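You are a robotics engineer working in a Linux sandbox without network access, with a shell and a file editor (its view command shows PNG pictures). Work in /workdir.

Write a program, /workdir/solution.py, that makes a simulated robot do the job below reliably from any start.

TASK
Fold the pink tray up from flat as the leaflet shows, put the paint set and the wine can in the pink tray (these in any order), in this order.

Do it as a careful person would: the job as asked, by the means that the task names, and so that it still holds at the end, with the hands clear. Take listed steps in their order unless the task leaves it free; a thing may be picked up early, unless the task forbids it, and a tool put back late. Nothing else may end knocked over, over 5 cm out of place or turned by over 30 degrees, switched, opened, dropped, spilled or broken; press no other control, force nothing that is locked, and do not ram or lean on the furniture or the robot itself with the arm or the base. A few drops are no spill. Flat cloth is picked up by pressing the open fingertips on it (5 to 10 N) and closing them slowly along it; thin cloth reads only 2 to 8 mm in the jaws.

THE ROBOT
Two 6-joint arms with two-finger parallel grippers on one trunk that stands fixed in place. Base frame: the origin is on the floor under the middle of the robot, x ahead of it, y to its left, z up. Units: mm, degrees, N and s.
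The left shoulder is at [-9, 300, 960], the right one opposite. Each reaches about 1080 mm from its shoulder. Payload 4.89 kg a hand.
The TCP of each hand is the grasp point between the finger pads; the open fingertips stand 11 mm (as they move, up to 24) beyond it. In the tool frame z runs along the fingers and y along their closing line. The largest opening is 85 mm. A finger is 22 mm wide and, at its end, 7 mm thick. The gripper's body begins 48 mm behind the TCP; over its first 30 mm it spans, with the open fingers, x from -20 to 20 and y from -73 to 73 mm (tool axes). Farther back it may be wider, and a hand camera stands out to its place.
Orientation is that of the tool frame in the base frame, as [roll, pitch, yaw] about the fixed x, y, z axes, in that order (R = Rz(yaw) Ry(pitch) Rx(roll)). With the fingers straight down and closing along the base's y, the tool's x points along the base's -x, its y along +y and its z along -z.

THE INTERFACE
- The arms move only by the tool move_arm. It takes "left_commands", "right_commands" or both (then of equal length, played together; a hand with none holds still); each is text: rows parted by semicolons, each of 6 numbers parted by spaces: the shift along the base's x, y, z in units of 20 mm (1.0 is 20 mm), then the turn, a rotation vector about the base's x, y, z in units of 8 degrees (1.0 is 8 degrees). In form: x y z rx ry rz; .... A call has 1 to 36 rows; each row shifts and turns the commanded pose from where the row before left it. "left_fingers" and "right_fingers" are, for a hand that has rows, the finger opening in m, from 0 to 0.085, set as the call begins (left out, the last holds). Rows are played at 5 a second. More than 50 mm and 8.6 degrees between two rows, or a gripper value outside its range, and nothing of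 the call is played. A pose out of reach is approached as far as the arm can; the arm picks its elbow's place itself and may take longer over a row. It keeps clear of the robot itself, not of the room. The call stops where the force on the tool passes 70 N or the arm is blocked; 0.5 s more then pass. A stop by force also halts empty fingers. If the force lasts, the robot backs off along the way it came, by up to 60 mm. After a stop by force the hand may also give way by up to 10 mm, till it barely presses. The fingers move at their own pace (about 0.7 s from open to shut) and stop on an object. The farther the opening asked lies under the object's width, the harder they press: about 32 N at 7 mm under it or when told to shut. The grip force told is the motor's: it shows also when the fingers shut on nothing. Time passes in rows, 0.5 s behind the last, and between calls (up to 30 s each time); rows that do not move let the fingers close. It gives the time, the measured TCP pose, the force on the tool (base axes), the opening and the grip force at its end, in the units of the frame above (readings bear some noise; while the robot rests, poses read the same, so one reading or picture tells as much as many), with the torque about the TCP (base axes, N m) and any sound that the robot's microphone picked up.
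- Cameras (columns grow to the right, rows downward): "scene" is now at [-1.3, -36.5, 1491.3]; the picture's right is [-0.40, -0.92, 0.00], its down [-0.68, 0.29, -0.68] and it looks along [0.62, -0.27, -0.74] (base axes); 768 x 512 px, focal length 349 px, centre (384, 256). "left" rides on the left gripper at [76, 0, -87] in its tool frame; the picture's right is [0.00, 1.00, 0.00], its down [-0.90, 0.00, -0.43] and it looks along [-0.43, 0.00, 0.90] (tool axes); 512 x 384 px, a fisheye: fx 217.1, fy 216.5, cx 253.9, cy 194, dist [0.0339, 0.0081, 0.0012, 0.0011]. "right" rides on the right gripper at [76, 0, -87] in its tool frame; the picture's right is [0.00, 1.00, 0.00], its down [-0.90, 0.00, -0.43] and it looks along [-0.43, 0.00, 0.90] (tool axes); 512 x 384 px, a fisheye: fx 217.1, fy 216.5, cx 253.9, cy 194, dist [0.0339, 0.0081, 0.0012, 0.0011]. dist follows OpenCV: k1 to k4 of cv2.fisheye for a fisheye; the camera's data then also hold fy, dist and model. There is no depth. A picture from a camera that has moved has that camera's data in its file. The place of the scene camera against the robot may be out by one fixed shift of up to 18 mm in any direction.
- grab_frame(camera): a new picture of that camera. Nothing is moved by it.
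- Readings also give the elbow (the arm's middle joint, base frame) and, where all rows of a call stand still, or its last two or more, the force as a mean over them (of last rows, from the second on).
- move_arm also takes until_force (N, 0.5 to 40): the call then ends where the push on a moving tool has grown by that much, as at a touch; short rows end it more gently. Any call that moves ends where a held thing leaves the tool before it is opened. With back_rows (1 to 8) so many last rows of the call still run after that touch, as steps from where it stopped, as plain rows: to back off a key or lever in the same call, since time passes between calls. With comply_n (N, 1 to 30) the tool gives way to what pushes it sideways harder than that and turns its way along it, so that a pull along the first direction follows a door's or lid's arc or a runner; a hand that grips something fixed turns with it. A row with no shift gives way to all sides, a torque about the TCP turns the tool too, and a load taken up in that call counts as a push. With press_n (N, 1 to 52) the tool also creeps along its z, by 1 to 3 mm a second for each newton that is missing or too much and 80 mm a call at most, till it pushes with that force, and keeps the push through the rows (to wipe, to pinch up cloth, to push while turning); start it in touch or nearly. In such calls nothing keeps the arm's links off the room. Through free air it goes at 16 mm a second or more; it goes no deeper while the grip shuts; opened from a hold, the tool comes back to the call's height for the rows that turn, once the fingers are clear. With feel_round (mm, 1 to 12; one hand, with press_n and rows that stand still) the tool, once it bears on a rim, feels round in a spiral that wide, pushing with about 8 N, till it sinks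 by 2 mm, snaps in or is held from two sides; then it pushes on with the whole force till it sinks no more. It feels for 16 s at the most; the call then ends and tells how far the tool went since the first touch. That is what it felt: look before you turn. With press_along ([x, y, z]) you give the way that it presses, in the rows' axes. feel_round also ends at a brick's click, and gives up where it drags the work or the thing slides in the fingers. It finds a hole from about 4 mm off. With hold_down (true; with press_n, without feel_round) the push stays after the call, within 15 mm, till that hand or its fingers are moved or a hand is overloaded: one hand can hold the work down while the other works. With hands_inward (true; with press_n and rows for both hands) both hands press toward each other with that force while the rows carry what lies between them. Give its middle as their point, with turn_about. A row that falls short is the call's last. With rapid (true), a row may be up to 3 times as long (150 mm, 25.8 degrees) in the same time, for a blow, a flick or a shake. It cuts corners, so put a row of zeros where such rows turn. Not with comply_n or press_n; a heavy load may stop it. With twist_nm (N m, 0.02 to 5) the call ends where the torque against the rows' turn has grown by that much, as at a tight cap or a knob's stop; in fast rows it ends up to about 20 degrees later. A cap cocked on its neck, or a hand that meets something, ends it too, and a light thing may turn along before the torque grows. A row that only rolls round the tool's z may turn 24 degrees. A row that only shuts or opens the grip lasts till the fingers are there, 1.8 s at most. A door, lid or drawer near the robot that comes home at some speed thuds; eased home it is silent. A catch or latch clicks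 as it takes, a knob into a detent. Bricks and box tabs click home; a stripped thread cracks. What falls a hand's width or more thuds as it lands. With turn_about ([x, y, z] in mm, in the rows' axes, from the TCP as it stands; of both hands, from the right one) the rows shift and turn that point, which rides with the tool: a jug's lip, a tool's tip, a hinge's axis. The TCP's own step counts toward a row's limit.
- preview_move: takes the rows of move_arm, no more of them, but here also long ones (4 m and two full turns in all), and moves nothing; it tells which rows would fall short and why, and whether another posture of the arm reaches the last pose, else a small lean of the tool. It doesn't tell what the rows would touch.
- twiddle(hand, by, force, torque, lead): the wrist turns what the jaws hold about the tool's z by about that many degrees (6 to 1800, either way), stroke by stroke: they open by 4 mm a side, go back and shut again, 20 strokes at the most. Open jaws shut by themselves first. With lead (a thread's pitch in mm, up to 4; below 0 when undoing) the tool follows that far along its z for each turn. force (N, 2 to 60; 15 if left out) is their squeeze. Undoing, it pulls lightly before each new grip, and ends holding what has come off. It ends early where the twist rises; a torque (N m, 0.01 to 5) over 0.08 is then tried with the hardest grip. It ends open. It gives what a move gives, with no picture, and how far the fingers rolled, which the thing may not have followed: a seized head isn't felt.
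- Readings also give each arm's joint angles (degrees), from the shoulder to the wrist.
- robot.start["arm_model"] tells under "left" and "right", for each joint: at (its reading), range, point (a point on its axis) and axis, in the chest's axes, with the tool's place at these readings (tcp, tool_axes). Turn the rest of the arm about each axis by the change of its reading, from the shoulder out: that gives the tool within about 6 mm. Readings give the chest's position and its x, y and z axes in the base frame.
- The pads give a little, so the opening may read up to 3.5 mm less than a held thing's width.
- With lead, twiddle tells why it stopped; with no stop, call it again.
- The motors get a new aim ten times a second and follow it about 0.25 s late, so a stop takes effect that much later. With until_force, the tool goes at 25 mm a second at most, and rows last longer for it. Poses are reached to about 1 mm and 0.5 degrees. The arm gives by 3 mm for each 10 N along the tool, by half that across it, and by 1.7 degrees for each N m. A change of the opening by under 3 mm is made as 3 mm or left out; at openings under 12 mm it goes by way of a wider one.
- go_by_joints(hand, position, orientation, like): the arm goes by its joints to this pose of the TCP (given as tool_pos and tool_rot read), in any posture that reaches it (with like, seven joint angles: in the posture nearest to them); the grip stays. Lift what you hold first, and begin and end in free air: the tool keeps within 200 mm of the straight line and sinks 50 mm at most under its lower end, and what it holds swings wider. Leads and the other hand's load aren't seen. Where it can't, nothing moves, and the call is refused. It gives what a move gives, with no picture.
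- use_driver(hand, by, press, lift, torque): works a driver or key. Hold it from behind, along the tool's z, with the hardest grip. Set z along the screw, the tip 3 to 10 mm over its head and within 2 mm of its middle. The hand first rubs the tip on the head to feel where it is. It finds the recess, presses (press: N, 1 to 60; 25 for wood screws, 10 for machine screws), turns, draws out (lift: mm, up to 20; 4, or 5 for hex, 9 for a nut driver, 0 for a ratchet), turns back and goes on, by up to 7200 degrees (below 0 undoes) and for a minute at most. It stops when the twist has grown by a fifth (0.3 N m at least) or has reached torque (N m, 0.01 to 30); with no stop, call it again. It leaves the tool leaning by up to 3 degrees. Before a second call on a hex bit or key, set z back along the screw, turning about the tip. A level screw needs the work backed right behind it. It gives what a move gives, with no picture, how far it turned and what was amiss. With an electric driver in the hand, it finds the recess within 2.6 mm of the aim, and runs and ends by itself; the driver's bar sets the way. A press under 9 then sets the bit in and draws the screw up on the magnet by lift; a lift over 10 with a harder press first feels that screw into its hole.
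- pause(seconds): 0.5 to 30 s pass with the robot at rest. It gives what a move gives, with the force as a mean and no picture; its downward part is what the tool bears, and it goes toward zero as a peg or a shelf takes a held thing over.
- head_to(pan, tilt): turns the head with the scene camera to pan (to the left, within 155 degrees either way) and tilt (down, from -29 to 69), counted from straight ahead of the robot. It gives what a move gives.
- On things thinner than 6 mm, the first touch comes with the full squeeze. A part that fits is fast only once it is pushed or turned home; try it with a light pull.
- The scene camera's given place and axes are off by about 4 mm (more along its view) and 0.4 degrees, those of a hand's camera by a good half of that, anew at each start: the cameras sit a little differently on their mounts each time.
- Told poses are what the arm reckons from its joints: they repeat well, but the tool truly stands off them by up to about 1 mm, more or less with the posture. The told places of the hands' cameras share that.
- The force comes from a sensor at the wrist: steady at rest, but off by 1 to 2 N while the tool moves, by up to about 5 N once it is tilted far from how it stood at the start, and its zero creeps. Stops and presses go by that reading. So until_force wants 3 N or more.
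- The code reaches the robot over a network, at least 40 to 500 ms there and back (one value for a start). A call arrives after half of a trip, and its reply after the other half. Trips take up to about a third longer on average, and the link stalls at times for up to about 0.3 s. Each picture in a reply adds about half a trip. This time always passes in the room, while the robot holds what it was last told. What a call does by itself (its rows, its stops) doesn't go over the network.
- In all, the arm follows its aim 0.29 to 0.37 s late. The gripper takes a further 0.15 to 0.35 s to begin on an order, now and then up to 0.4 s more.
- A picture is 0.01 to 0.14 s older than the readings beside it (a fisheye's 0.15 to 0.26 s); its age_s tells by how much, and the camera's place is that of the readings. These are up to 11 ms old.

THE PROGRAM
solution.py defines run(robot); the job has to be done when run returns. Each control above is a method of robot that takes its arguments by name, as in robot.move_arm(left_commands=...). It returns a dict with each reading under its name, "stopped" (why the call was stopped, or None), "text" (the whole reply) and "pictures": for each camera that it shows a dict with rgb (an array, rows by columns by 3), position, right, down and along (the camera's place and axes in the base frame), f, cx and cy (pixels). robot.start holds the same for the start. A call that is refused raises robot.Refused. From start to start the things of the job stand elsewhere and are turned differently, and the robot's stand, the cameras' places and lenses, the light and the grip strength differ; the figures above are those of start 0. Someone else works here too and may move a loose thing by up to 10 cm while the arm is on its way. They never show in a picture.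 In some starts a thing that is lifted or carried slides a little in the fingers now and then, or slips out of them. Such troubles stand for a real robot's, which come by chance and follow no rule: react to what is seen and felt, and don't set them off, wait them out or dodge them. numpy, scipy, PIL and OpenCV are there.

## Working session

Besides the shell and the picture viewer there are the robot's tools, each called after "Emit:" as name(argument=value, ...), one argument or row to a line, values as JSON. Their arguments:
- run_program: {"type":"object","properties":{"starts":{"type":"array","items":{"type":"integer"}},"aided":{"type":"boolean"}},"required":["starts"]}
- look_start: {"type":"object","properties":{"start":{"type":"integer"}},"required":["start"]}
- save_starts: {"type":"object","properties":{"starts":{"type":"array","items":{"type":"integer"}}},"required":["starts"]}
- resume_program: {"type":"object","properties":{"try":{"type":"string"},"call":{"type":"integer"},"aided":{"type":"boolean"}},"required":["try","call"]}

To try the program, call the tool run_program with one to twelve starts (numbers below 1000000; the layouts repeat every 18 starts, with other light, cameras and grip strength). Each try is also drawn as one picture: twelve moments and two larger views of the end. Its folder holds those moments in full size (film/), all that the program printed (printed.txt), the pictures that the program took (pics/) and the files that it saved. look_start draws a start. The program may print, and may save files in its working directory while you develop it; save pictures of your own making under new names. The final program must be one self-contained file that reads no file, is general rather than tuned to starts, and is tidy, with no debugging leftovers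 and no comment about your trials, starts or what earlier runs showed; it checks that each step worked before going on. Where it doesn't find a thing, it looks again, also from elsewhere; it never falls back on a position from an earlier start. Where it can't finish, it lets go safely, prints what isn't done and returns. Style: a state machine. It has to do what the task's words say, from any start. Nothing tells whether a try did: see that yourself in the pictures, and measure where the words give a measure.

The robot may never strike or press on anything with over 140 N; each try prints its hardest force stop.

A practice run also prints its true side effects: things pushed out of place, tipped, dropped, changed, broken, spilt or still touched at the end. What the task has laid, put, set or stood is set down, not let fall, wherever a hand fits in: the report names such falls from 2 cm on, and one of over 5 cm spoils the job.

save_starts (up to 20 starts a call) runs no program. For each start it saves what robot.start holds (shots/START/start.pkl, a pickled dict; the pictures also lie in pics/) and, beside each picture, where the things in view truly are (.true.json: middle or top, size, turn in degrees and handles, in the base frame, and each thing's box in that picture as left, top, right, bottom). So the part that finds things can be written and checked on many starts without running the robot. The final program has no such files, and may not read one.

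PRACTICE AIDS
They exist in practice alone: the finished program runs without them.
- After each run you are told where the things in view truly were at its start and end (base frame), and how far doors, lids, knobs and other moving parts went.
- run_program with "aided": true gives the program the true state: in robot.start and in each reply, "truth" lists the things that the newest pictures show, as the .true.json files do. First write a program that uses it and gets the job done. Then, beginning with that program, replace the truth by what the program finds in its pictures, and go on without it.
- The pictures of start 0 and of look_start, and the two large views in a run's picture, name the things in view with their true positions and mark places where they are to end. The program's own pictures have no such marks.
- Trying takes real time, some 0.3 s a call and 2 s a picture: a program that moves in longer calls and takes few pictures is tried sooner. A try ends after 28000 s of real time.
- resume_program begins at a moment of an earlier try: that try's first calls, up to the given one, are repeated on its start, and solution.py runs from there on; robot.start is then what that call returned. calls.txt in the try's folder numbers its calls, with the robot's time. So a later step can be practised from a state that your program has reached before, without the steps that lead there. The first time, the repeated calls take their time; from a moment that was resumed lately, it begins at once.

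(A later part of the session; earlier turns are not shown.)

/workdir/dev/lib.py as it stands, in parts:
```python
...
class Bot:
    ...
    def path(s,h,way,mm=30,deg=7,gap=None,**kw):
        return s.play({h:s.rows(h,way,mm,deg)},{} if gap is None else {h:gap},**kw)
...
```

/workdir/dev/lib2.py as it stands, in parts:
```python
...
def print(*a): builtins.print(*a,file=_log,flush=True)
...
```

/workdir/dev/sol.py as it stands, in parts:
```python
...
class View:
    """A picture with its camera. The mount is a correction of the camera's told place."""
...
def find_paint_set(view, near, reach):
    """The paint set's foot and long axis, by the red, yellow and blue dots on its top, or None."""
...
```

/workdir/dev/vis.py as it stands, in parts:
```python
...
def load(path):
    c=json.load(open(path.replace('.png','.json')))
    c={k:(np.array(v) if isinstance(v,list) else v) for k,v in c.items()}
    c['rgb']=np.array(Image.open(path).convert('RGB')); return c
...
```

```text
start 203: the program ran to its end; ended at 576 s after 234 calls; force stops 0; side effects: none; picture: runs/055_start203/film.png
truly, at the start (base frame, mm): pink tray middle [637.0, 0.0, 741.0], turned -177.0 degrees; paint set middle [333.0, -28.0, 758.0], turned -162.0 degrees; pink tray inside top [637.0, -4.0, 742.0], turned -177.0 degrees; wine can middle [1004.0, -59.0, 787.0], turned -161.0 degrees; leaflet middle [612.0, 318.0, 873.0], turned -2.0 degrees; pink tray back wall middle [643.0, -96.0, 741.0], turned to -0.0 degrees (shut 90.0, open 0.0); pink tray right back ear middle [503.0, -103.0, 741.0], turned to -0.0 degrees (shut 90.0, open 0.0); pink tray front wall middle [631.0, 97.0, 741.0], turned to -0.0 degrees (shut 90.0, open 0.0); pink tray left front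 ear middle [771.0, 104.0, 741.0], turned to -0.0 degrees (shut 90.0, open 0.0); pink tray left back ear middle [783.0, -86.0, 741.0], turned to -0.0 degrees (shut 90.0, open 0.0); pink tray right outer wall middle [500.0, -8.0, 741.0], turned to 0.0 degrees (shut 90.0, open 0.0); pink tray right wall top middle [472.0, -10.0, 741.0], turned to -0.0 degrees (shut 90.0, open 0.0); pink tray right inner wall middle [444.0, -11.0, 741.0], turned to -0.0 degrees (shut 90.0, open 0.0); pink tray right front ear middle [491.0, 87.0, 741.0], turned to -0.0 degrees (shut 90.0, open 0.0); pink tray left outer wall middle [774.0, 9.0, 741.0], turned to 0.0 degrees (shut 90.0, open 0.0); pink tray left wall top middle [802.0, 10.0, 741.0], turned to -0.0 degrees (shut 90.0, open 0.0)
truly, at the end (base frame, mm): pink tray middle [653.0, -12.0, 741.0], turned 90.0 degrees; paint set middle [654.0, -42.0, 760.0], turned -180.0 degrees; pink tray inside top [649.0, -12.0, 742.0], turned 90.0 degrees; wine can middle [654.0, 33.0, 789.0], turned -145.0 degrees; pink tray left wall top middle [652.0, -120.0, 793.0], turned to 88.7 degrees (shut 90.0, open 0.0); pink tray left outer wall middle [652.0, -123.0, 767.0], turned to 89.5 degrees (shut 90.0, open 0.0); pink tray left inner wall middle [652.0, -117.0, 767.0], turned to 90.5 degrees (shut 90.0, open 0.0); pink tray left front ear middle [692.0, -120.0, 766.0], turned to 89.6 degrees (shut 90.0, open 0.0); pink tray left back ear middle [613.0, -120.0, 765.0], turned to 89.6 degrees (shut 90.0, open 0.0); pink tray front wall middle [724.0, -12.0, 767.0], turned to 89.3 degrees (shut 90.0, open 0.0); pink tray back wall middle [582.0, -11.0, 767.0], turned to 90.2 degrees (shut 90.0, open 0.0); leaflet middle [612.0, 318.0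, 873.0], turned -2.0 degrees; pink tray right wall top middle [653.0, 97.0, 793.0], turned to 88.5 degrees (shut 90.0, open 0.0); pink tray right inner wall middle [653.0, 94.0, 767.0], turned to 90.7 degrees (shut 90.0, open 0.0); pink tray right outer wall middle [653.0, 99.0, 767.0], turned to 89.5 degrees (shut 90.0, open 0.0); pink tray right front ear middle [693.0, 97.0, 766.0], turned to 89.6 degrees (shut 90.0, open 0.0)
truly, parts that move: pink tray back wall turns from 90 (shut) to 0 (open) degrees: -0 at the start, -0 to 150 on the way, 90.2 at the end; pink tray right back ear turns from 90 (shut) to 0 (open) degrees: -0 at the start, -27.7 to 145.2 on the way, 89.6 at the end; pink tray front wall turns from 90 (shut) to 0 (open) degrees: -0 at the start, -0.1 to 150.4 on the way, 89.3 at the end; pink tray left front ear turns from 90 (shut) to 0 (open) degrees: -0 at the start, -28.7 to 144.5 on the way, 89.6 at the end; pink tray left back ear turns from 90 (shut) to 0 (open) degrees: -0 at the start, -27.7 to 143.3 on the way, 89.6 at the end; pink tray right outer wall turns from 90 (shut) to 0 (open) degrees: 0 at the start, -0.6 to 90.7 on the way, 89.5 at the end; pink tray right wall top turns from 90 (shut) to 0 (open) degrees: -0 at the start, -0 to 101.2 on the way, 88.5 at the end; pink tray right inner wall turns from 90 (shut) to 0 (open) degrees: -0 at the start, -0 to 106.1 on the way, 90.7 at the end
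The tray is folded and loaded.
```

```bash
cd /workdir; python - <<'E'
from PIL import Image, ImageDraw
import glob, os
W=Image.new('RGB',(400*4,300*3))
for i,s in enumerate(range(192,204)):
    f=sorted(glob.glob(f'runs/055_start{s}/pics/*_right.png'))[-1]
    im=Image.open(f).convert('RGB').crop((96,0,416,240)).resize((400,300))
    ImageDraw.Draw(im).text((5,5),str(s),fill=(255,255,0))
    W.paste(im,(400*(i%4),300*(i//4)))
    names=[os.path.basename(p)[:-4].replace('_right','r').replace('_left','L').replace('_scene','S') for p in sorted(glob.glob(f'runs/055_start{s}/pics/*.png'))]
    calls=open(f'runs/055_start{s}/calls.txt').read()
    print(s,'pauses',calls.count('pause'),'pics',len(names),' '.join(names[-16:]))
W.save('/tmp/m1.png')
E
```

```text
192 pauses 14 pics 45 196S 203r 210r 246r 253r 256r 258r 267r 269S 270r 272r 274r 285r 287r 289r 299r
193 pauses 14 pics 44 195S 202r 209r 245r 252r 254r 257r 267r 270r 272r 280r 282r 285r 287r 289r 299r
194 pauses 14 pics 43 158r 195r 196S 203r 210r 246r 253r 256r 258r 268r 271r 273r 281r 283r 286r 295r
195 pauses 14 pics 38 118r 125r 142r 148r 185r 186S 193r 200r 236r 244r 246r 248r 259r 261r 263r 273r
196 pauses 14 pics 48 246r 253r 256r 258r 267r 269S 270r 272r 274r 285r 287r 289r 297r 300r 302r 311r
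197 pauses 14 pics 39 126r 133r 149r 156r 193r 194S 201r 208r 244r 251r 254r 256r 266r 269r 271r 280r
198 pauses 14 pics 39 126r 133r 149r 156r 193r 194S 201r 208r 244r 251r 254r 256r 266r 269r 271r 280r
199 pauses 14 pics 38 118r 125r 142r 148r 185r 186S 194r 200r 236r 244r 247L 250L 262r 264r 266r 276r
200 pauses 14 pics 41 137r 144r 160r 167r 203r 204S 211r 218r 254r 261r 263r 266r 276r 278r 281r 290r
201 pauses 14 pics 41 149r 186r 187S 194r 201r 237r 245r 247r 249r 260r 263L 266L 276r 278r 280r 290r
202 pauses 14 pics 41 149r 186r 187S 194r 201r 237r 245r 247r 249r 260r 262r 264r 273r 275r 277r 287r
203 pauses 14 pics 38 118r 125r 142r 148r 185r 186S 193r 200r 236r 244r 246r 248r 259r 261r 263r 273r
```

View /tmp/m1.png

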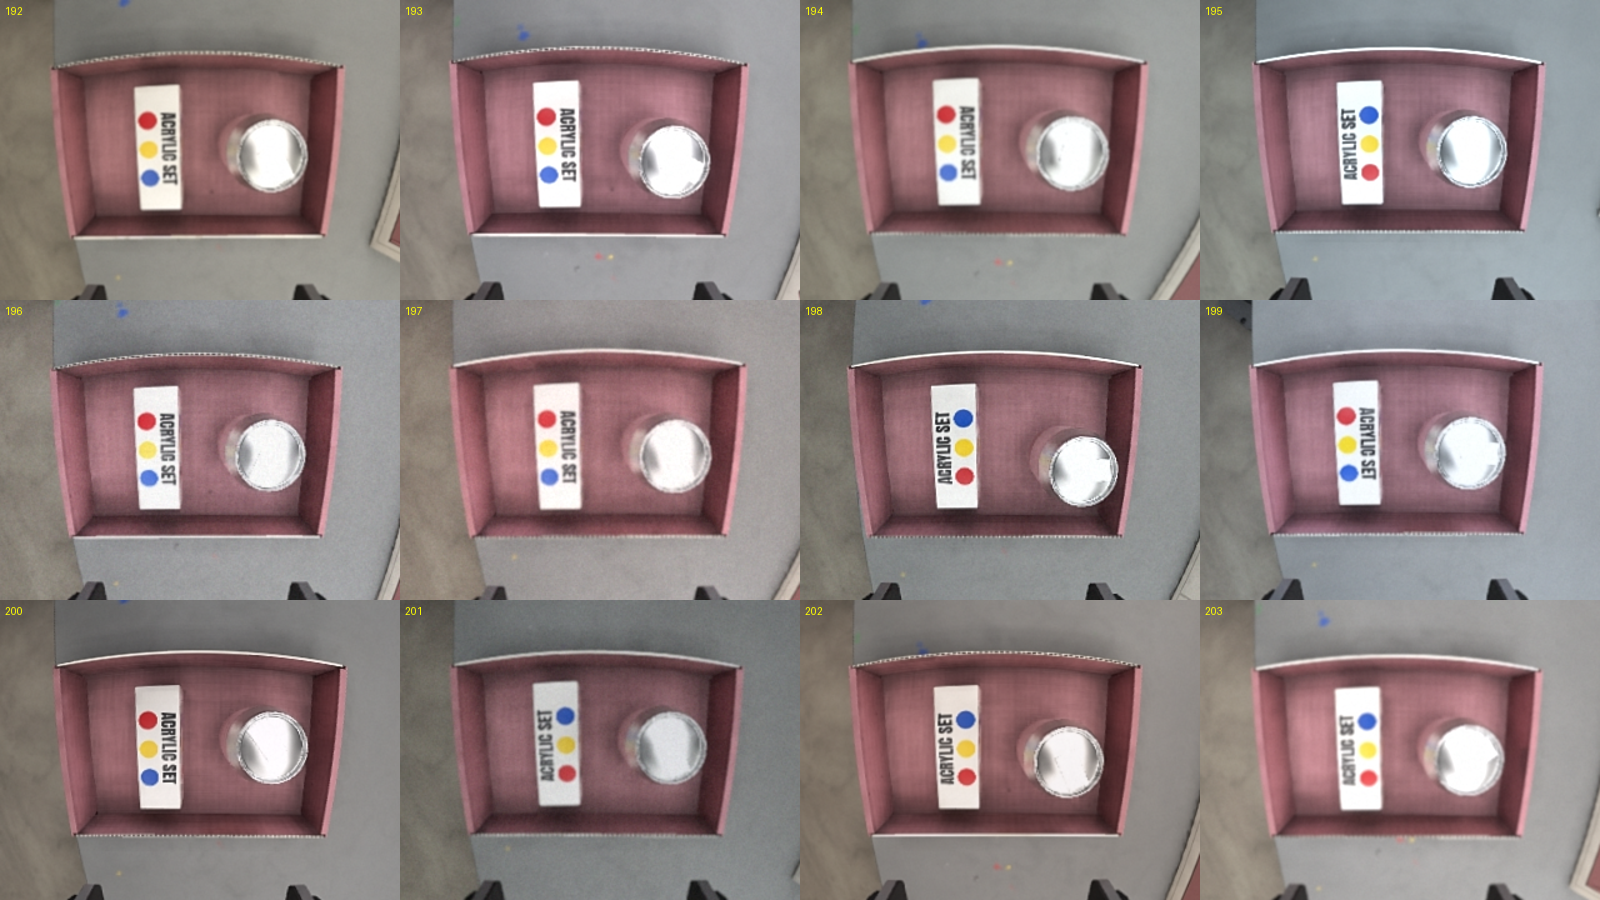

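```bash
cd /workdir; python - <<'E'
from PIL import Image, ImageDraw
import json, numpy as np, sys
sys.path.insert(0,'dev')
import sol
W=Image.new('RGB',(512*2,384*2))
for j,s in enumerate((192,196)):
    for i,n in enumerate(('258','274')):
        p=f'runs/055_start{s}/pics/{n}_right'
        im=Image.open(p+'.png').convert('RGB')
        d=json.load(open(p+'.json')); d['rgb']=np.array(im)
        v=sol.View(d,np.zeros(6))
        print(s,n,sol.find_paint_set(v,np.r_[d['position'][:2],741.],200))
        ImageDraw.Draw(im).text((5,5),f'{s} {n}',fill=(255,255,0))
        W.paste(im,(512*i,384*j))
W.save('/tmp/m1.png')
E
md5sum solution.py
```

```text
192 258 (array([ 401.91224038, -221.1981468 ,  741.        ]), 21)
192 274 (array([ 473.88237254, -152.36707613,  741.        ]), 18)
196 258 (array([404.65      , -13.20480947, 741.        ]), 30)
196 274 (array([352.29507125, -97.11745107, 741.        ]), 27)
55842db31ead13513af419446d094de9  solution.py
```

View /tmp/m1.png

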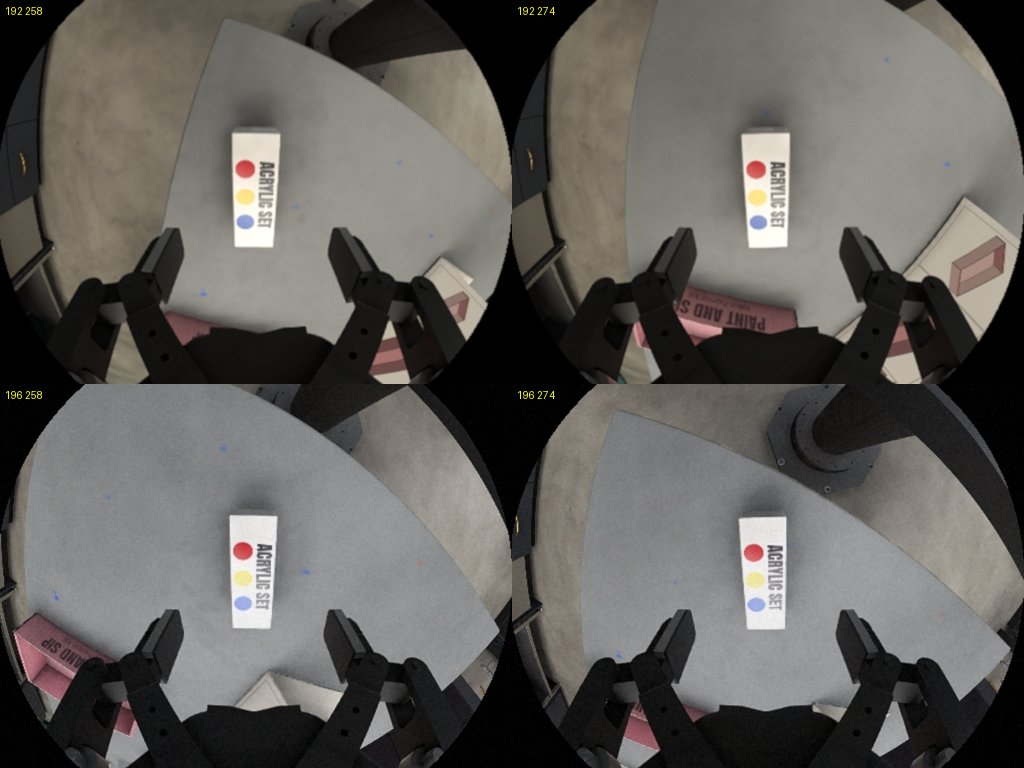

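Emit:
run_program(
  starts=[204,205,206,207,208,209],
)

```text
start 204: the program ran to its end; ended at 655 s after 248 calls; force stops 0; side effects: none; picture: runs/056_start204/film.png
truly, at the start (base frame, mm): pink tray middle [746.0, -159.0, 741.0], turned 33.0 degrees; paint set middle [391.0, -169.0, 758.0], turned 42.0 degrees; pink tray inside top [744.0, -156.0, 742.0], turned 33.0 degrees; wine can middle [1006.0, -242.0, 787.0], turned -49.0 degrees; leaflet middle [626.0, 177.0, 873.0], turned -14.0 degrees; pink tray left inner wall middle [585.0, -266.0, 741.0], turned to 0.0 degrees (shut 90.0, open 0.0); pink tray left wall top middle [608.0, -250.0, 741.0], turned to 0.0 degrees (shut 90.0, open 0.0); pink tray back wall middle [693.0, -78.0, 741.0], turned to 0.0 degrees (shut 90.0, open 0.0); pink tray left front ear middle [682.0, -316.0, 741.0], turned to 0.0 degrees (shut 90.0, open 0.0); pink tray left outer wall middle [632.0, -235.0, 741.0], turned to 0.0 degrees (shut 90.0, open 0.0); pink tray left back ear middle [577.0, -157.0, 741.0], turned to 0.0 degrees (shut 90.0, open 0.0); pink tray right back ear middle [811.0, -2.0, 741.0], turned to 0.0 degrees (shut 90.0, open 0.0); pink tray right outer wall middle [861.0, -84.0, 741.0], turned to 0.0 degrees (shut 90.0, open 0.0); pink tray front wall middle [800.0, -240.0, 741.0], turned to 0.0 degrees (shut 90.0, open 0.0)
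truly, at the end (base frame, mm): pink tray middle [676.0, -214.0, 741.0], turned 90.0 degrees; paint set middle [677.0, -245.0, 760.0], turned 1.0 degrees; pink tray inside top [672.0, -214.0, 742.0], turned 90.0 degrees; wine can middle [676.0, -170.0, 789.0], turned -38.0 degrees; pink tray left wall top middle [677.0, -323.0, 793.0], turned to 88.7 degrees (shut 90.0, open 0.0); pink tray left outer wall middle [677.0, -325.0, 767.0], turned to 89.5 degrees (shut 90.0, open 0.0); pink tray left inner wall middle [677.0, -320.0, 767.0], turned to 90.5 degrees (shut 90.0, open 0.0); pink tray left back ear middle [637.0, -323.0, 766.0], turned to 89.6 degrees (shut 90.0, open 0.0); pink tray left front ear middle [716.0, -322.0, 765.0], turned to 89.6 degrees (shut 90.0, open 0.0); pink tray back wall middle [605.0, -214.0, 767.0], turned to 89.3 degrees (shut 90.0, open 0.0); pink tray front wall middle [747.0, -213.0, 767.0], turned to 90.0 degrees (shut 90.0, open 0.0); pink tray right wall top middle [675.0, -105.0, 793.0], turned to 89.1 degrees (shut 90.0, open 0.0); leaflet middle [626.0, 177.0, 873.0], turned -14.0 degrees; pink tray right inner wall middle [675.0, -108.0, 767.0], turned to 90.1 degrees (shut 90.0, open 0.0); pink tray right outer wall middle [675.0, -103.0, 767.0], turned to 89.5 degrees (shut 90.0, open 0.0); pink tray right back ear middle [636.0, -105.0, 766.0], turned to 89.6 degrees (shut 90.0, open 0.0)
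truly, parts that move: pink tray left inner wall turns from 90 (shut) to 0 (open) degrees: 0 at the start, 0 to 105.6 on the way, 90.5 at the end; pink tray left wall top turns from 90 (shut) to 0 (open) degrees: 0 at the start, 0 to 104.1 on the way, 88.7 at the end; pink tray back wall turns from 90 (shut) to 0 (open) degrees: 0 at the start, -0.1 to 150.8 on the way, 89.3 at the end; pink tray left front ear turns from 90 (shut) to 0 (open) degrees: 0 at the start, -27.9 to 148.6 on the way, 89.6 at the end; pink tray left outer wall turns from 90 (shut) to 0 (open) degrees: 0 at the start, -2 to 90.5 on the way, 89.5 at the end; pink tray left back ear turns from 90 (shut) to 0 (open) degrees: 0 at the start, -30.6 to 146.9 on the way, 89.6 at the end; pink tray right back ear turns from 90 (shut) to 0 (open) degrees: 0 at the start, -30.6 to 148 on the way, 89.6 at the end; pink tray right outer wall turns from 90 (shut) to 0 (open) degrees: 0 at the start, -0.9 to 90.5 on the way, 89.5 at the end
The tray is folded and loaded.

start 205: the program ran to its end; ended at 652 s after 250 calls; force stops 0; side effects: none; picture: runs/056_start205/film.png
truly, at the start (base frame, mm): pink tray middle [740.0, -53.0, 741.0], turned 16.0 degrees; paint set middle [463.0, 25.0, 758.0], turned -116.0 degrees; pink tray inside top [739.0, -49.0, 742.0], turned 16.0 degrees; wine can middle [1033.0, 113.0, 787.0], turned 91.0 degrees; pink tray left front ear middle [633.0, -184.0, 741.0], turned to -0.0 degrees (shut 90.0, open 0.0); pink tray front wall middle [768.0, -146.0, 741.0], turned to -0.0 degrees (shut 90.0, open 0.0); pink tray left outer wall middle [609.0, -91.0, 741.0], turned to 0.0 degrees (shut 90.0, open 0.0); pink tray left wall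 top middle [582.0, -99.0, 741.0], turned to -0.0 degrees (shut 90.0, open 0.0); pink tray left inner wall middle [555.0, -107.0, 741.0], turned to -0.0 degrees (shut 90.0, open 0.0); leaflet middle [719.0, 323.0, 873.0], turned -10.0 degrees; pink tray right front ear middle [902.0, -105.0, 741.0], turned to -0.0 degrees (shut 90.0, open 0.0); pink tray left back ear middle [579.0, 0.0, 741.0], turned to -0.0 degrees (shut 90.0, open 0.0); pink tray right outer wall middle [872.0, -14.0, 741.0], turned to 0.0 degrees (shut 90.0, open 0.0); pink tray back wall middle [713.0, 41.0, 741.0], turned to -0.0 degrees (shut 90.0, open 0.0); pink tray right wall top middle [899.0, -6.0, 741.0], turned to -0.0 degrees (shut 90.0, open 0.0); pink tray right inner wall middle [926.0, 2.0, 741.0], turned to -0.0 degrees (shut 90.0, open 0.0)
truly, at the end (base frame, mm): pink tray middle [756.0, -60.0, 741.0], turned -89.0 degrees; paint set middle [758.0, -91.0, 760.0], turned -179.0 degrees; pink tray inside top [760.0, -60.0, 742.0], turned -89.0 degrees; wine can middle [748.0, -14.0, 789.0], turned 93.0 degrees; pink tray right wall top middle [757.0, -169.0, 793.0], turned to 88.8 degrees (shut 90.0, open 0.0); pink tray right outer wall middle [757.0, -171.0, 767.0], turned to 89.5 degrees (shut 90.0, open 0.0); pink tray right inner wall middle [757.0, -166.0, 767.0], turned to 90.4 degrees (shut 90.0, open 0.0); pink tray front wall middle [684.0, -61.0, 767.0], turned to 89.9 degrees (shut 90.0, open 0.0); pink tray back wall middle [827.0, -59.0, 767.0], turned to 89.3 degrees (shut 90.0, open 0.0); pink tray left wall top middle [754.0, 49.0, 793.0], turned to 88.6 degrees (shut 90.0, open 0.0); pink tray left inner wall middle [754.0, 46.0, 767.0], turned to 90.6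 degrees (shut 90.0, open 0.0); pink tray left outer wall middle [754.0, 51.0, 767.0], turned to 89.5 degrees (shut 90.0, open 0.0); pink tray left front ear middle [714.0, 48.0, 766.0], turned to 89.6 degrees (shut 90.0, open 0.0); pink tray left back ear middle [793.0, 49.0, 766.0], turned to 89.6 degrees (shut 90.0, open 0.0); leaflet middle [719.0, 323.0, 873.0], turned -10.0 degrees
truly, parts that move: pink tray left front ear turns from 90 (shut) to 0 (open) degrees: -0 at the start, -28.4 to 149.5 on the way, 89.6 at the end; pink tray front wall turns from 90 (shut) to 0 (open) degrees: -0 at the start, -0 to 150.4 on the way, 89.9 at the end; pink tray left outer wall turns from 90 (shut) to 0 (open) degrees: 0 at the start, -1.1 to 90.5 on the way, 89.5 at the end; pink tray left wall top turns from 90 (shut) to 0 (open) degrees: -0 at the start, -0 to 104.1 on the way, 88.6 at the end; pink tray left inner wall turns from 90 (shut) to 0 (open) degrees: -0 at the start, -0 to 95.1 on the way, 90.6 at the end; pink tray right front ear turns from 90 (shut) to 0 (open) degrees: -0 at the start, -28.4 to 144.6 on the way, 89.6 at the end; pink tray left back ear turns from 90 (shut) to 0 (open) degrees: -0 at the start, -27.7 to 150.2 on the way, 89.6 at the end; pink tray right outer wall turns from 90 (shut) to 0 (open) degrees: 0 at the start, -2 to 90.5 on the way, 89.5 at the end
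The tray is folded and loaded.

start 206: the program ran to its end; ended at 635 s after 249 calls; force stops 0; side effects: none; picture: runs/056_start206/film.png
truly, at the start (base frame, mm): pink tray middle [762.0, 10.0, 741.0], turned 27.0 degrees; paint set middle [417.0, -28.0, 758.0], turned -59.0 degrees; pink tray inside top [761.0, 13.0, 742.0], turned 27.0 degrees; wine can middle [1033.0, 124.0, 787.0], turned -49.0 degrees; leaflet middle [593.0, 283.0, 873.0], turned 9.0 degrees; pink tray left inner wall middle [590.0, -77.0, 741.0], turned to -0.0 degrees (shut 90.0, open 0.0); pink tray left wall top middle [615.0, -64.0, 741.0], turned to -0.0 degrees (shut 90.0, open 0.0); pink tray left front ear middle [680.0, -138.0, 741.0], turned to -0.0 degrees (shut 90.0, open 0.0); pink tray left outer wall middle [640.0, -51.0, 741.0], turned to 0.0 degrees (shut 90.0, open 0.0); pink tray back wall middle [719.0, 97.0, 741.0], turned to -0.0 degrees (shut 90.0, open 0.0); pink tray left back ear middle [594.0, 33.0, 741.0], turned to -0.0 degrees (shut 90.0, open 0.0); pink tray right back ear middle [845.0, 158.0, 741.0], turned to -0.0 degrees (shut 90.0, open 0.0); pink tray front wall middle [806.0, -77.0, 741.0], turned to -0.0 degrees (shut 90.0, open 0.0); pink tray right outer wall middle [885.0, 71.0, 741.0], turned to 0.0 degrees (shut 90.0, open 0.0); pink tray right wall top middle [910.0, 84.0, 741.0], turned to -0.0 degrees (shut 90.0, open 0.0)
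truly, at the end (base frame, mm): pink tray middle [798.0, -11.0, 741.0], turned -89.0 degrees; paint set middle [799.0, -43.0, 760.0], turned -179.0 degrees; pink tray inside top [802.0, -11.0, 742.0], turned -89.0 degrees; wine can middle [797.0, 34.0, 789.0], turned -47.0 degrees; pink tray right wall top middle [799.0, -119.0, 793.0], turned to 89.0 degrees (shut 90.0, open 0.0); pink tray right outer wall middle [799.0, -122.0, 767.0], turned to 89.5 degrees (shut 90.0, open 0.0); pink tray right inner wall middle [799.0, -117.0, 767.0], turned to 90.2 degrees (shut 90.0, open 0.0); pink tray front wall middle [727.0, -11.0, 767.0], turned to 90.0 degrees (shut 90.0, open 0.0); pink tray back wall middle [869.0, -10.0, 767.0], turned to 89.3 degrees (shut 90.0, open 0.0); leaflet middle [593.0, 283.0, 873.0], turned 9.0 degrees; pink tray left wall top middle [797.0, 98.0, 793.0], turned to 88.8 degrees (shut 90.0, open 0.0); pink tray left inner wall middle [797.0, 95.0, 767.0], turned to 90.4 degrees (shut 90.0, open 0.0); pink tray left outer wall middle [797.0, 100.0, 767.0], turned to 89.5 degrees (shut 90.0, open 0.0); pink tray left front ear middle [758.0, 98.0, 765.0], turned to 89.6 degrees (shut 90.0, open 0.0); pink tray left back ear middle [837.0, 98.0, 766.0], turned to 89.6 degrees (shut 90.0, open 0.0)
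truly, parts that move: pink tray left inner wall turns from 90 (shut) to 0 (open) degrees: -0 at the start, -0 to 104.5 on the way, 90.4 at the end; pink tray left wall top turns from 90 (shut) to 0 (open) degrees: -0 at the start, -0 to 103.7 on the way, 88.8 at the end; pink tray left front ear turns from 90 (shut) to 0 (open) degrees: -0 at the start, -27.7 to 146.2 on the way, 89.6 at the end; pink tray left outer wall turns from 90 (shut) to 0 (open) degrees: 0 at the start, -0.4 to 90.5 on the way, 89.5 at the end; pink tray back wall turns from 90 (shut) to 0 (open) degrees: -0 at the start, -0.1 to 149.4 on the way, 89.3 at the end; pink tray left back ear turns from 90 (shut) to 0 (open) degrees: -0 at the start, -27.7 to 150.2 on the way, 89.6 at the end; pink tray right back ear turns from 90 (shut) to 0 (open) degrees: -0 at the start, -27.7 to 145.5 on the way, 89.6 at the end; pink tray front wall turns from 90 (shut) to 0 (open) degrees: -0 at the start, -0 to 149.6 on the way, 90 at the end
The tray is folded and loaded.

start 207: the program ran to its end; ended at 568 s after 256 calls; force stops 0; side effects: none; picture: runs/056_start207/film.png
truly, at the start (base frame, mm): pink tray middle [726.0, -87.0, 741.0], turned 138.0 degrees; paint set middle [420.0, -127.0, 758.0], turned 87.0 degrees; pink tray inside top [723.0, -90.0, 742.0], turned 138.0 degrees; wine can middle [921.0, 97.0, 787.0], turned -111.0 degrees; leaflet middle [596.0, 242.0, 873.0], turned -15.0 degrees; pink tray right front ear middle [684.0, 77.0, 741.0], turned to -0.0 degrees (shut 90.0, open 0.0); pink tray right inner wall middle [581.0, 41.0, 741.0], turned to -0.0 degrees (shut 90.0, open 0.0); pink tray right wall top middle [602.0, 22.0, 741.0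], turned to -0.0 degrees (shut 90.0, open 0.0); pink tray right outer wall middle [623.0, 4.0, 741.0], turned to 0.0 degrees (shut 90.0, open 0.0); pink tray front wall middle [790.0, -14.0, 741.0], turned to -0.0 degrees (shut 90.0, open 0.0); pink tray right back ear middle [558.0, -66.0, 741.0], turned to -0.0 degrees (shut 90.0, open 0.0); pink tray back wall middle [662.0, -160.0, 741.0], turned to -0.0 degrees (shut 90.0, open 0.0); pink tray left back ear middle [767.0, -252.0, 741.0], turned to -0.0 degrees (shut 90.0, open 0.0)
truly, at the end (base frame, mm): pink tray middle [705.0, -112.0, 741.0], turned 90.0 degrees; paint set middle [707.0, -143.0, 760.0], turned 0.0 degrees; pink tray inside top [701.0, -112.0, 742.0], turned 90.0 degrees; wine can middle [709.0, -66.0, 789.0], turned -113.0 degrees; pink tray left wall top middle [705.0, -220.0, 793.0], turned to 88.8 degrees (shut 90.0, open 0.0); pink tray left outer wall middle [705.0, -223.0, 767.0], turned to 89.5 degrees (shut 90.0, open 0.0); pink tray left inner wall middle [705.0, -217.0, 767.0], turned to 90.4 degrees (shut 90.0, open 0.0); pink tray left front ear middle [745.0, -220.0, 766.0], turned to 89.6 degrees (shut 90.0, open 0.0); pink tray front wall middle [776.0, -111.0, 767.0], turned to 89.3 degrees (shut 90.0, open 0.0); pink tray back wall middle [634.0, -112.0, 767.0], turned to 89.9 degrees (shut 90.0, open 0.0); leaflet middle [596.0, 242.0, 873.0], turned -15.0 degrees; pink tray right wall top middle [705.0, -3.0, 793.0], turned to 89.0 degrees (shut 90.0, open 0.0); pink tray right inner wall middle [705.0, -6.0, 767.0], turned to 90.2 degrees (shut 90.0, open 0.0); pink tray right outer wall middle [705.0, -1.0, 767.0], turned to 89.5 degrees (shut 90.0, open 0.0); pink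 tray right front ear middle [744.0, -3.0, 766.0], turned to 89.6 degrees (shut 90.0, open 0.0); pink tray right back ear middle [665.0, -3.0, 766.0], turned to 89.6 degrees (shut 90.0, open 0.0)
truly, parts that move: pink tray right front ear turns from 90 (shut) to 0 (open) degrees: -0 at the start, -28.4 to 150.5 on the way, 89.6 at the end; pink tray right inner wall turns from 90 (shut) to 0 (open) degrees: -0 at the start, -0 to 106.3 on the way, 90.2 at the end; pink tray right wall top turns from 90 (shut) to 0 (open) degrees: -0 at the start, -0 to 100.7 on the way, 89 at the end; pink tray right outer wall turns from 90 (shut) to 0 (open) degrees: 0 at the start, -0.5 to 90.7 on the way, 89.5 at the end; pink tray front wall turns from 90 (shut) to 0 (open) degrees: -0 at the start, -0 to 150.4 on the way, 89.3 at the end; pink tray right back ear turns from 90 (shut) to 0 (open) degrees: -0 at the start, -27.7 to 146.5 on the way, 89.6 at the end; pink tray back wall turns from 90 (shut) to 0 (open) degrees: -0 at the start, -0 to 149.9 on the way, 89.9 at the end; pink tray left back ear turns from 90 (shut) to 0 (open) degrees: -0 at the start, -27.7 to 144.3 on the way, 89.6 at the end
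While trying to put the paint set in the tray: the fingers did not close on it.
The tray is folded and loaded.

start 208: the program ran to its end; ended at 566 s after 242 calls; force stops 0; side effects: none; picture: runs/056_start208/film.png
truly, at the start (base frame, mm): pink tray middle [726.0, -65.0, 741.0], turned -14.0 degrees; paint set middle [321.0, -33.0, 758.0], turned 71.0 degrees; pink tray inside top [727.0, -61.0, 742.0], turned -14.0 degrees; wine can middle [1024.0, -93.0, 787.0], turned -33.0 degrees; leaflet middle [750.0, 212.0, 873.0], turned -4.0 degrees; pink tray left back ear middle [612.0, 61.0, 741.0], turned to -0.0 degrees (shut 90.0, open 0.0); pink tray left inner wall middle [538.0, -19.0, 741.0], turned to -0.0 degrees (shut 90.0, open 0.0); pink tray left wall top middle [565.0, -25.0, 741.0], turned to -0.0 degrees (shut 90.0, open 0.0); pink tray left outer wall middle [593.0, -32.0, 741.0], turned to 0.0 degrees (shut 90.0, open 0.0); pink tray front wall middle [703.0, -159.0, 741.0], turned to -0.0 degrees (shut 90.0, open 0.0); pink tray back wall middle [749.0, 30.0, 741.0], turned to -0.0 degrees (shut 90.0, open 0.0); pink tray left front ear middle [567.0, -124.0, 741.0], turned to -0.0 degrees (shut 90.0, open 0.0); pink tray right front ear middle [839.0, -191.0, 741.0], turned to -0.0 degrees (shut 90.0, open 0.0); pink tray right outer wall middle [859.0, -97.0, 741.0], turned to 0.0 degrees (shut 90.0, open 0.0); pink tray right wall top middle [886.0, -104.0, 741.0], turned to -0.0 degrees (shut 90.0, open 0.0); pink tray right inner wall middle [913.0, -111.0, 741.0], turned to -0.0 degrees (shut 90.0, open 0.0)
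truly, at the end (base frame, mm): pink tray middle [709.0, -161.0, 741.0], turned -90.0 degrees; paint set middle [712.0, -194.0, 760.0], turned 0.0 degrees; pink tray inside top [713.0, -161.0, 742.0], turned -90.0 degrees; wine can middle [709.0, -117.0, 789.0], turned -27.0 degrees; pink tray right wall top middle [710.0, -270.0, 793.0], turned to 88.5 degrees (shut 90.0, open 0.0); pink tray right outer wall middle [710.0, -272.0, 767.0], turned to 89.5 degrees (shut 90.0, open 0.0); pink tray right inner wall middle [710.0, -267.0, 767.0], turned to 90.7 degrees (shut 90.0, open 0.0); pink tray right front ear middle [670.0, -270.0, 765.0], turned to 89.6 degrees (shut 90.0, open 0.0); pink tray right back ear middle [749.0, -269.0, 766.0], turned to 89.6 degrees (shut 90.0, open 0.0); pink tray front wall middle [638.0, -161.0, 767.0], turned to 90.1 degrees (shut 90.0, open 0.0); pink tray back wall middle [780.0, -161.0, 767.0], turned to 89.3 degrees (shut 90.0, open 0.0); pink tray left wall top middle [708.0, -52.0, 793.0], turned to 88.6 degrees (shut 90.0, open 0.0); pink tray left inner wall middle [708.0, -55.0, 767.0], turned to 90.6 degrees (shut 90.0, open 0.0); pink tray left outer wall middle [708.0, -50.0, 767.0], turned to 89.5 degrees (shut 90.0, open 0.0); pink tray left front ear middle [669.0, -53.0, 765.0], turned to 89.6 degrees (shut 90.0, open 0.0); pink tray left back ear middle [748.0, -52.0, 766.0], turned to 89.6 degrees (shut 90.0, open 0.0)
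truly, parts that move: pink tray left back ear turns from 90 (shut) to 0 (open) degrees: -0 at the start, -27.7 to 149.1 on the way, 89.6 at the end; pink tray left inner wall turns from 90 (shut) to 0 (open) degrees: -0 at the start, -0 to 107.1 on the way, 90.6 at the end; pink tray left wall top turns from 90 (shut) to 0 (open) degrees: -0 at the start, -0 to 103.8 on the way, 88.6 at the end; pink tray left outer wall turns from 90 (shut) to 0 (open) degrees: 0 at the start, -0.7 to 90.5 on the way, 89.5 at the end; pink tray front wall turns from 90 (shut) to 0 (open) degrees: -0 at the start, -0 to 149.3 on the way, 90.1 at the end; pink tray back wall turns from 90 (shut) to 0 (open) degrees: -0 at the start, -0.1 to 149.6 on the way, 89.3 at the end; pink tray left front ear turns from 90 (shut) to 0 (open) degrees: -0 at the start, -27.7 to 140.4 on the way, 89.6 at the end; pink tray right front ear turns from 90 (shut) to 0 (open) degrees: -0 at the start, -27.7 to 147.3 on the way, 89.6 at the end
The tray is folded and loaded.

start 209: the program ran to its end; ended at 579 s after 246 calls; force stops 0; side effects: none; picture: runs/056_start209/film.png
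truly, at the start (base frame, mm): pink tray middle [659.0, -28.0, 741.0], turned 0.0 degrees; paint set middle [327.0, 30.0, 758.0], turned -171.0 degrees; pink tray inside top [659.0, -24.0, 742.0], turned 0.0 degrees; wine can middle [1050.0, 64.0, 787.0], turned -9.0 degrees; leaflet middle [594.0, 277.0, 873.0], turned -21.0 degrees; pink tray left front ear middle [519.0, -125.0, 741.0], turned to -0.0 degrees (shut 90.0, open 0.0); pink tray front wall middle [660.0, -125.0, 741.0], turned to -0.0 degrees (shut 90.0, open 0.0); pink tray left outer wall middle [522.0, -29.0, 741.0], turned to 0.0 degrees (shut 90.0, open 0.0); pink tray left wall top middle [493.0, -29.0, 741.0], turned to -0.0 degrees (shut 90.0, open 0.0); pink tray left inner wall middle [465.0, -29.0, 741.0], turned to -0.0 degrees (shut 90.0, open 0.0); pink tray left back ear middle [518.0, 67.0, 741.0], turned to -0.0 degrees (shut 90.0, open 0.0); pink tray right front ear middle [800.0, -122.0, 741.0], turned to -0.0 degrees (shut 90.0, open 0.0); pink tray back wall middle [658.0, 69.0, 741.0], turned to -0.0 degrees (shut 90.0, open 0.0); pink tray right outer wall middle [796.0, -27.0, 741.0], turned to 0.0 degrees (shut 90.0, open 0.0); pink tray right wall top middle [824.0, -26.0, 741.0], turned to -0.0 degrees (shut 90.0, open 0.0)
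truly, at the end (base frame, mm): pink tray middle [605.0, -11.0, 741.0], turned 91.0 degrees; paint set middle [607.0, -42.0, 760.0], turned -179.0 degrees; pink tray inside top [601.0, -11.0, 742.0], turned 91.0 degrees; wine can middle [603.0, 34.0, 789.0], turned 5.0 degrees; pink tray left wall top middle [606.0, -120.0, 793.0], turned to 88.9 degrees (shut 90.0, open 0.0); pink tray left outer wall middle [606.0, -122.0, 767.0], turned to 89.5 degrees (shut 90.0, open 0.0); pink tray left inner wall middle [606.0, -117.0, 767.0], turned to 90.3 degrees (shut 90.0, open 0.0); pink tray left back ear middle [567.0, -120.0, 766.0], turned to 89.6 degrees (shut 90.0, open 0.0); pink tray left front ear middle [645.0, -120.0, 766.0], turned to 89.6 degrees (shut 90.0, open 0.0); pink tray back wall middle [534.0, -12.0, 767.0], turned to 89.9 degrees (shut 90.0, open 0.0); pink tray front wall middle [676.0, -11.0, 767.0], turned to 89.3 degrees (shut 90.0, open 0.0); leaflet middle [594.0, 277.0, 873.0], turned -21.0 degrees; pink tray right wall top middle [604.0, 97.0, 793.0], turned to 88.7 degrees (shut 90.0, open 0.0); pink tray right inner wall middle [604.0, 95.0, 767.0], turned to 90.5 degrees (shut 90.0, open 0.0); pink tray right outer wall middle [604.0, 100.0, 767.0], turned to 89.5 degrees (shut 90.0, open 0.0); pink tray right back ear middle [565.0, 97.0, 766.0], turned to 89.6 degrees (shut 90.0, open 0.0)
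truly, parts that move: pink tray left front ear turns from 90 (shut) to 0 (open) degrees: -0 at the start, -27.7 to 145.6 on the way, 89.6 at the end; pink tray front wall turns from 90 (shut) to 0 (open) degrees: -0 at the start, -0 to 150 on the way, 89.3 at the end; pink tray left outer wall turns from 90 (shut) to 0 (open) degrees: 0 at the start, -2 to 90.5 on the way, 89.5 at the end; pink tray left wall top turns from 90 (shut) to 0 (open) degrees: -0 at the start, -0 to 104.2 on the way, 88.9 at the end; pink tray left inner wall turns from 90 (shut) to 0 (open) degrees: -0 at the start, -0 to 105.8 on the way, 90.3 at the end; pink tray left back ear turns from 90 (shut) to 0 (open) degrees: -0 at the start, -27.7 to 150.6 on the way, 89.6 at the end; pink tray right front ear turns from 90 (shut) to 0 (open) degrees: -0 at the start, -27.7 to 145.8 on the way, 89.6 at the end; pink tray back wall turns from 90 (shut) to 0 (open) degrees: -0 at the start, -0.1 to 150.1 on the way, 89.9 at the end
The tray is folded and loaded.
```

```bash
cd /workdir && md5sum solution.py && wc -l solution.py && ls runs | tail -20 && for s in 204 205 206 207 208 209; do echo == $s; ls runs/056_start$s/pics | tail -4; cat runs/056_start$s/printed.txt | tail -12; done
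```

```text
55842db31ead13513af419446d094de9  solution.py
1614 solution.py
053_start180
054_start80
055_start192
055_start193
055_start194
055_start195
055_start196
055_start197
055_start198
055_start199
055_start200
055_start201
055_start202
055_start203
056_start204
056_start205
056_start206
056_start207
056_start208
056_start209
== 204
280_right.json
280_right.png
289_right.json
289_right.png
The tray is folded and loaded.
== 205
283_right.json
283_right.png
292_right.json
292_right.png
The tray is folded and loaded.
== 206
282_right.json
282_right.png
291_right.json
291_right.png
The tray is folded and loaded.
== 207
287_right.json
287_right.png
297_right.json
297_right.png
While trying to put the paint set in the tray: the fingers did not close on it.
The tray is folded and loaded.
== 208
275_right.json
275_right.png
284_right.json
284_right.png
The tray is folded and loaded.
== 209
276_right.json
276_right.png
286_right.json
286_right.png
The tray is folded and loaded.
```

```bash
cd /workdir && python -c "
from PIL import Image, ImageDraw
import glob
ims=[]
for s in range(204,210):
    f=sorted(glob.glob(f'runs/056_start{s}/pics/*_right.png'))[-1]
    im=Image.open(f).convert('RGB'); ImageDraw.Draw(im).text((5,5),str(s),fill=(255,255,0)); ims.append(im)
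W,H=ims[0].size
m=Image.new('RGB',(3*W,2*H))
for i,im in enumerate(ims): m.paste(im,((i%3)*W,(i//3)*H))
m.save('/tmp/final_204_209.png')
"; ls runs/056_start207 runs/056_start207/pics | tail -40; tail -75 runs/056_start207/calls.txt | cut -c1-200
```

```text
133_right.json
133_right.png
149_right.json
149_right.png
156_right.json
156_right.png
193_right.json
193_right.png
194_scene.json
194_scene.png
202_right.json
202_right.png
208_right.json
208_right.png
244_right.json
244_right.png
252_right.json
252_right.png
254_right.json
254_right.png
256_right.json
256_right.png
265_right.json
265_right.png
267_scene.json
267_scene.png
268_right.json
268_right.png
270_right.json
270_right.png
272_right.json
272_right.png
283_right.json
283_right.png
285_right.json
285_right.png
287_right.json
287_right.png
297_right.json
297_right.png
182 417.4 s pause
183 420.0 s move_arm
184 421.9 s move_arm
185 425.4 s move_arm
186 427.9 s move_arm
187 430.0 s pause
188 431.2 s move_arm
189 432.5 s move_arm
190 433.8 s move_arm
191 435.3 s move_arm
192 437.0 s move_arm
193 438.7 s move_arm
194 440.0 s move_arm
195 443.5 s move_arm
196 445.1 s pause
197 446.8 s move_arm
198 448.0 s move_arm
199 448.9 s move_arm
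200 451.3 s move_arm
201 452.2 s move_arm
202 453.5 s move_arm
203 457.4 s move_arm
204 460.2 s move_arm
205 460.3 s grab_frame
206 463.7 s move_arm
207 466.7 s move_arm
208 468.1 s move_arm
209 469.8 s move_arm
210 471.3 s move_arm
211 474.4 s move_arm
212 474.5 s grab_frame
213 478.2 s move_arm
214 478.3 s grab_frame
215 481.0 s move_arm
216 481.1 s grab_frame
217 483.4 s move_arm
218 485.5 s move_arm
219 487.1 s move_arm
220 488.6 s move_arm
221 489.5 s move_arm
222 491.0 s move_arm
223 493.9 s move_arm
224 496.0 s move_arm
225 496.1 s grab_frame
226 499.0 s move_arm
227 499.0 s grab_frame
228 499.2 s grab_frame
229 505.9 s move_arm
230 505.9 s grab_frame
231 508.7 s move_arm
232 508.8 s grab_frame
233 511.2 s move_arm
234 513.2 s move_arm
235 514.9 s move_arm
236 519.8 s move_arm
237 522.5 s move_arm
238 525.7 s move_arm
239 526.9 s move_arm
240 528.4 s move_arm
241 530.3 s move_arm
242 530.4 s grab_frame
243 538.8 s move_arm
244 538.9 s grab_frame
245 545.5 s move_arm
246 545.5 s grab_frame
247 548.4 s move_arm
248 549.9 s move_arm
249 553.6 s move_arm
250 556.2 s move_arm
251 559.5 s move_arm
252 561.0 s move_arm
253 562.9 s move_arm
254 564.9 s move_arm
255 565.0 s grab_frame
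256 568.0 s move_arm
```

View /tmp/final_204_209.png

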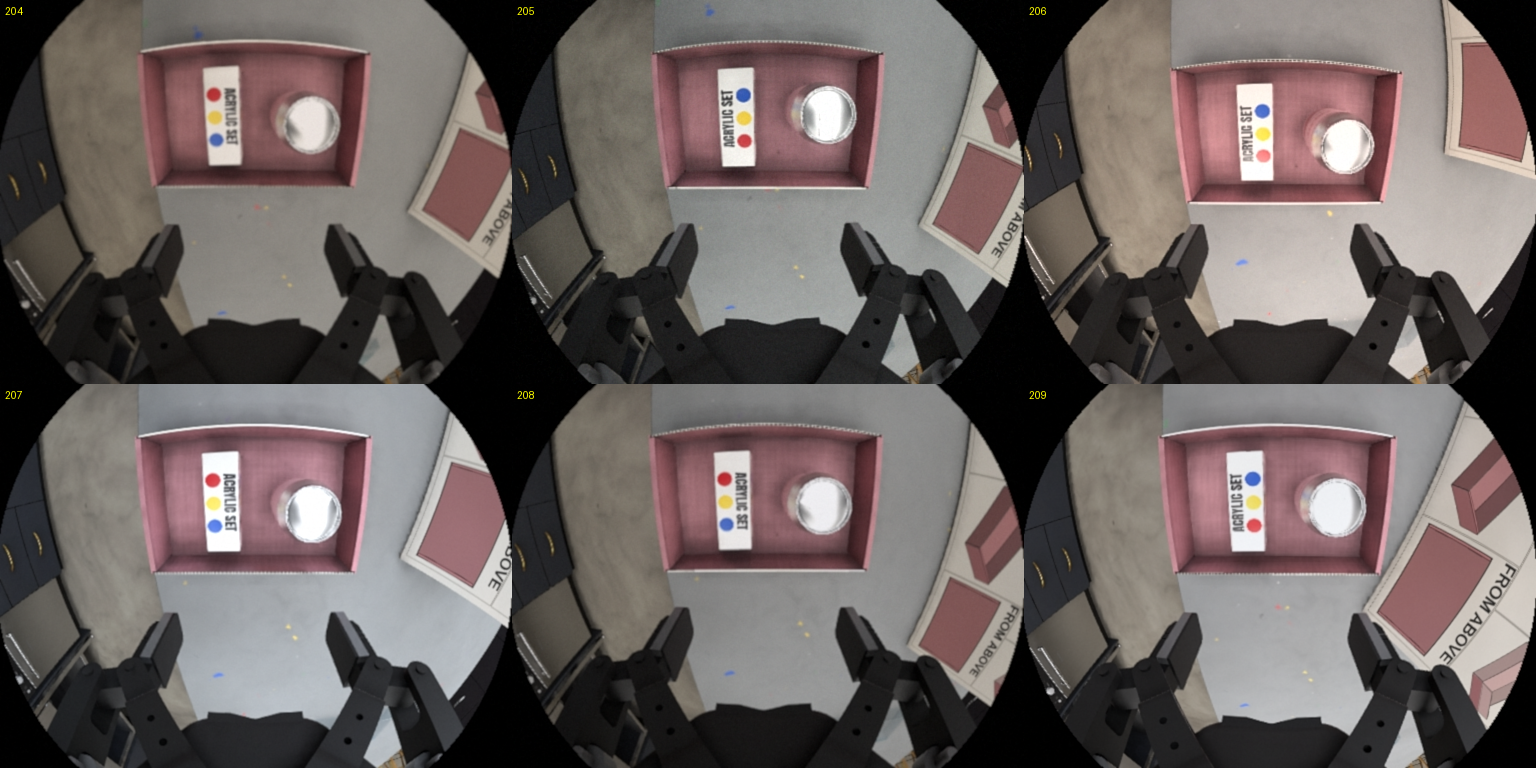

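```bash
cd /workdir && python -c "
from PIL import Image, ImageDraw
import json
names=['252_right','254_right','256_right','265_right','268_right','270_right']
ims=[]
for n in names:
    im=Image.open(f'runs/056_start207/pics/{n}.png').convert('RGB'); ImageDraw.Draw(im).text((5,5),n,fill=(255,255,0)); ims.append(im)
    j=json.load(open(f'runs/056_start207/pics/{n}.json')); print(n, j.get('position'))
W,H=ims[0].size
m=Image.new('RGB',(3*W,2*H))
for i,im in enumerate(ims): m.paste(im,((i%3)*W,(i//3)*H))
m.save('/tmp/miss_207.png')
"
```

```text
252_right [685.8, -110.2, 997.7]
254_right [414.1, -203.5, 977.0]
256_right [415.2, -201.5, 932.7]
265_right [684.6, -109.8, 997.1]
268_right [629.6, -310.7, 996.9]
270_right [409.9, -133.5, 976.5]
```

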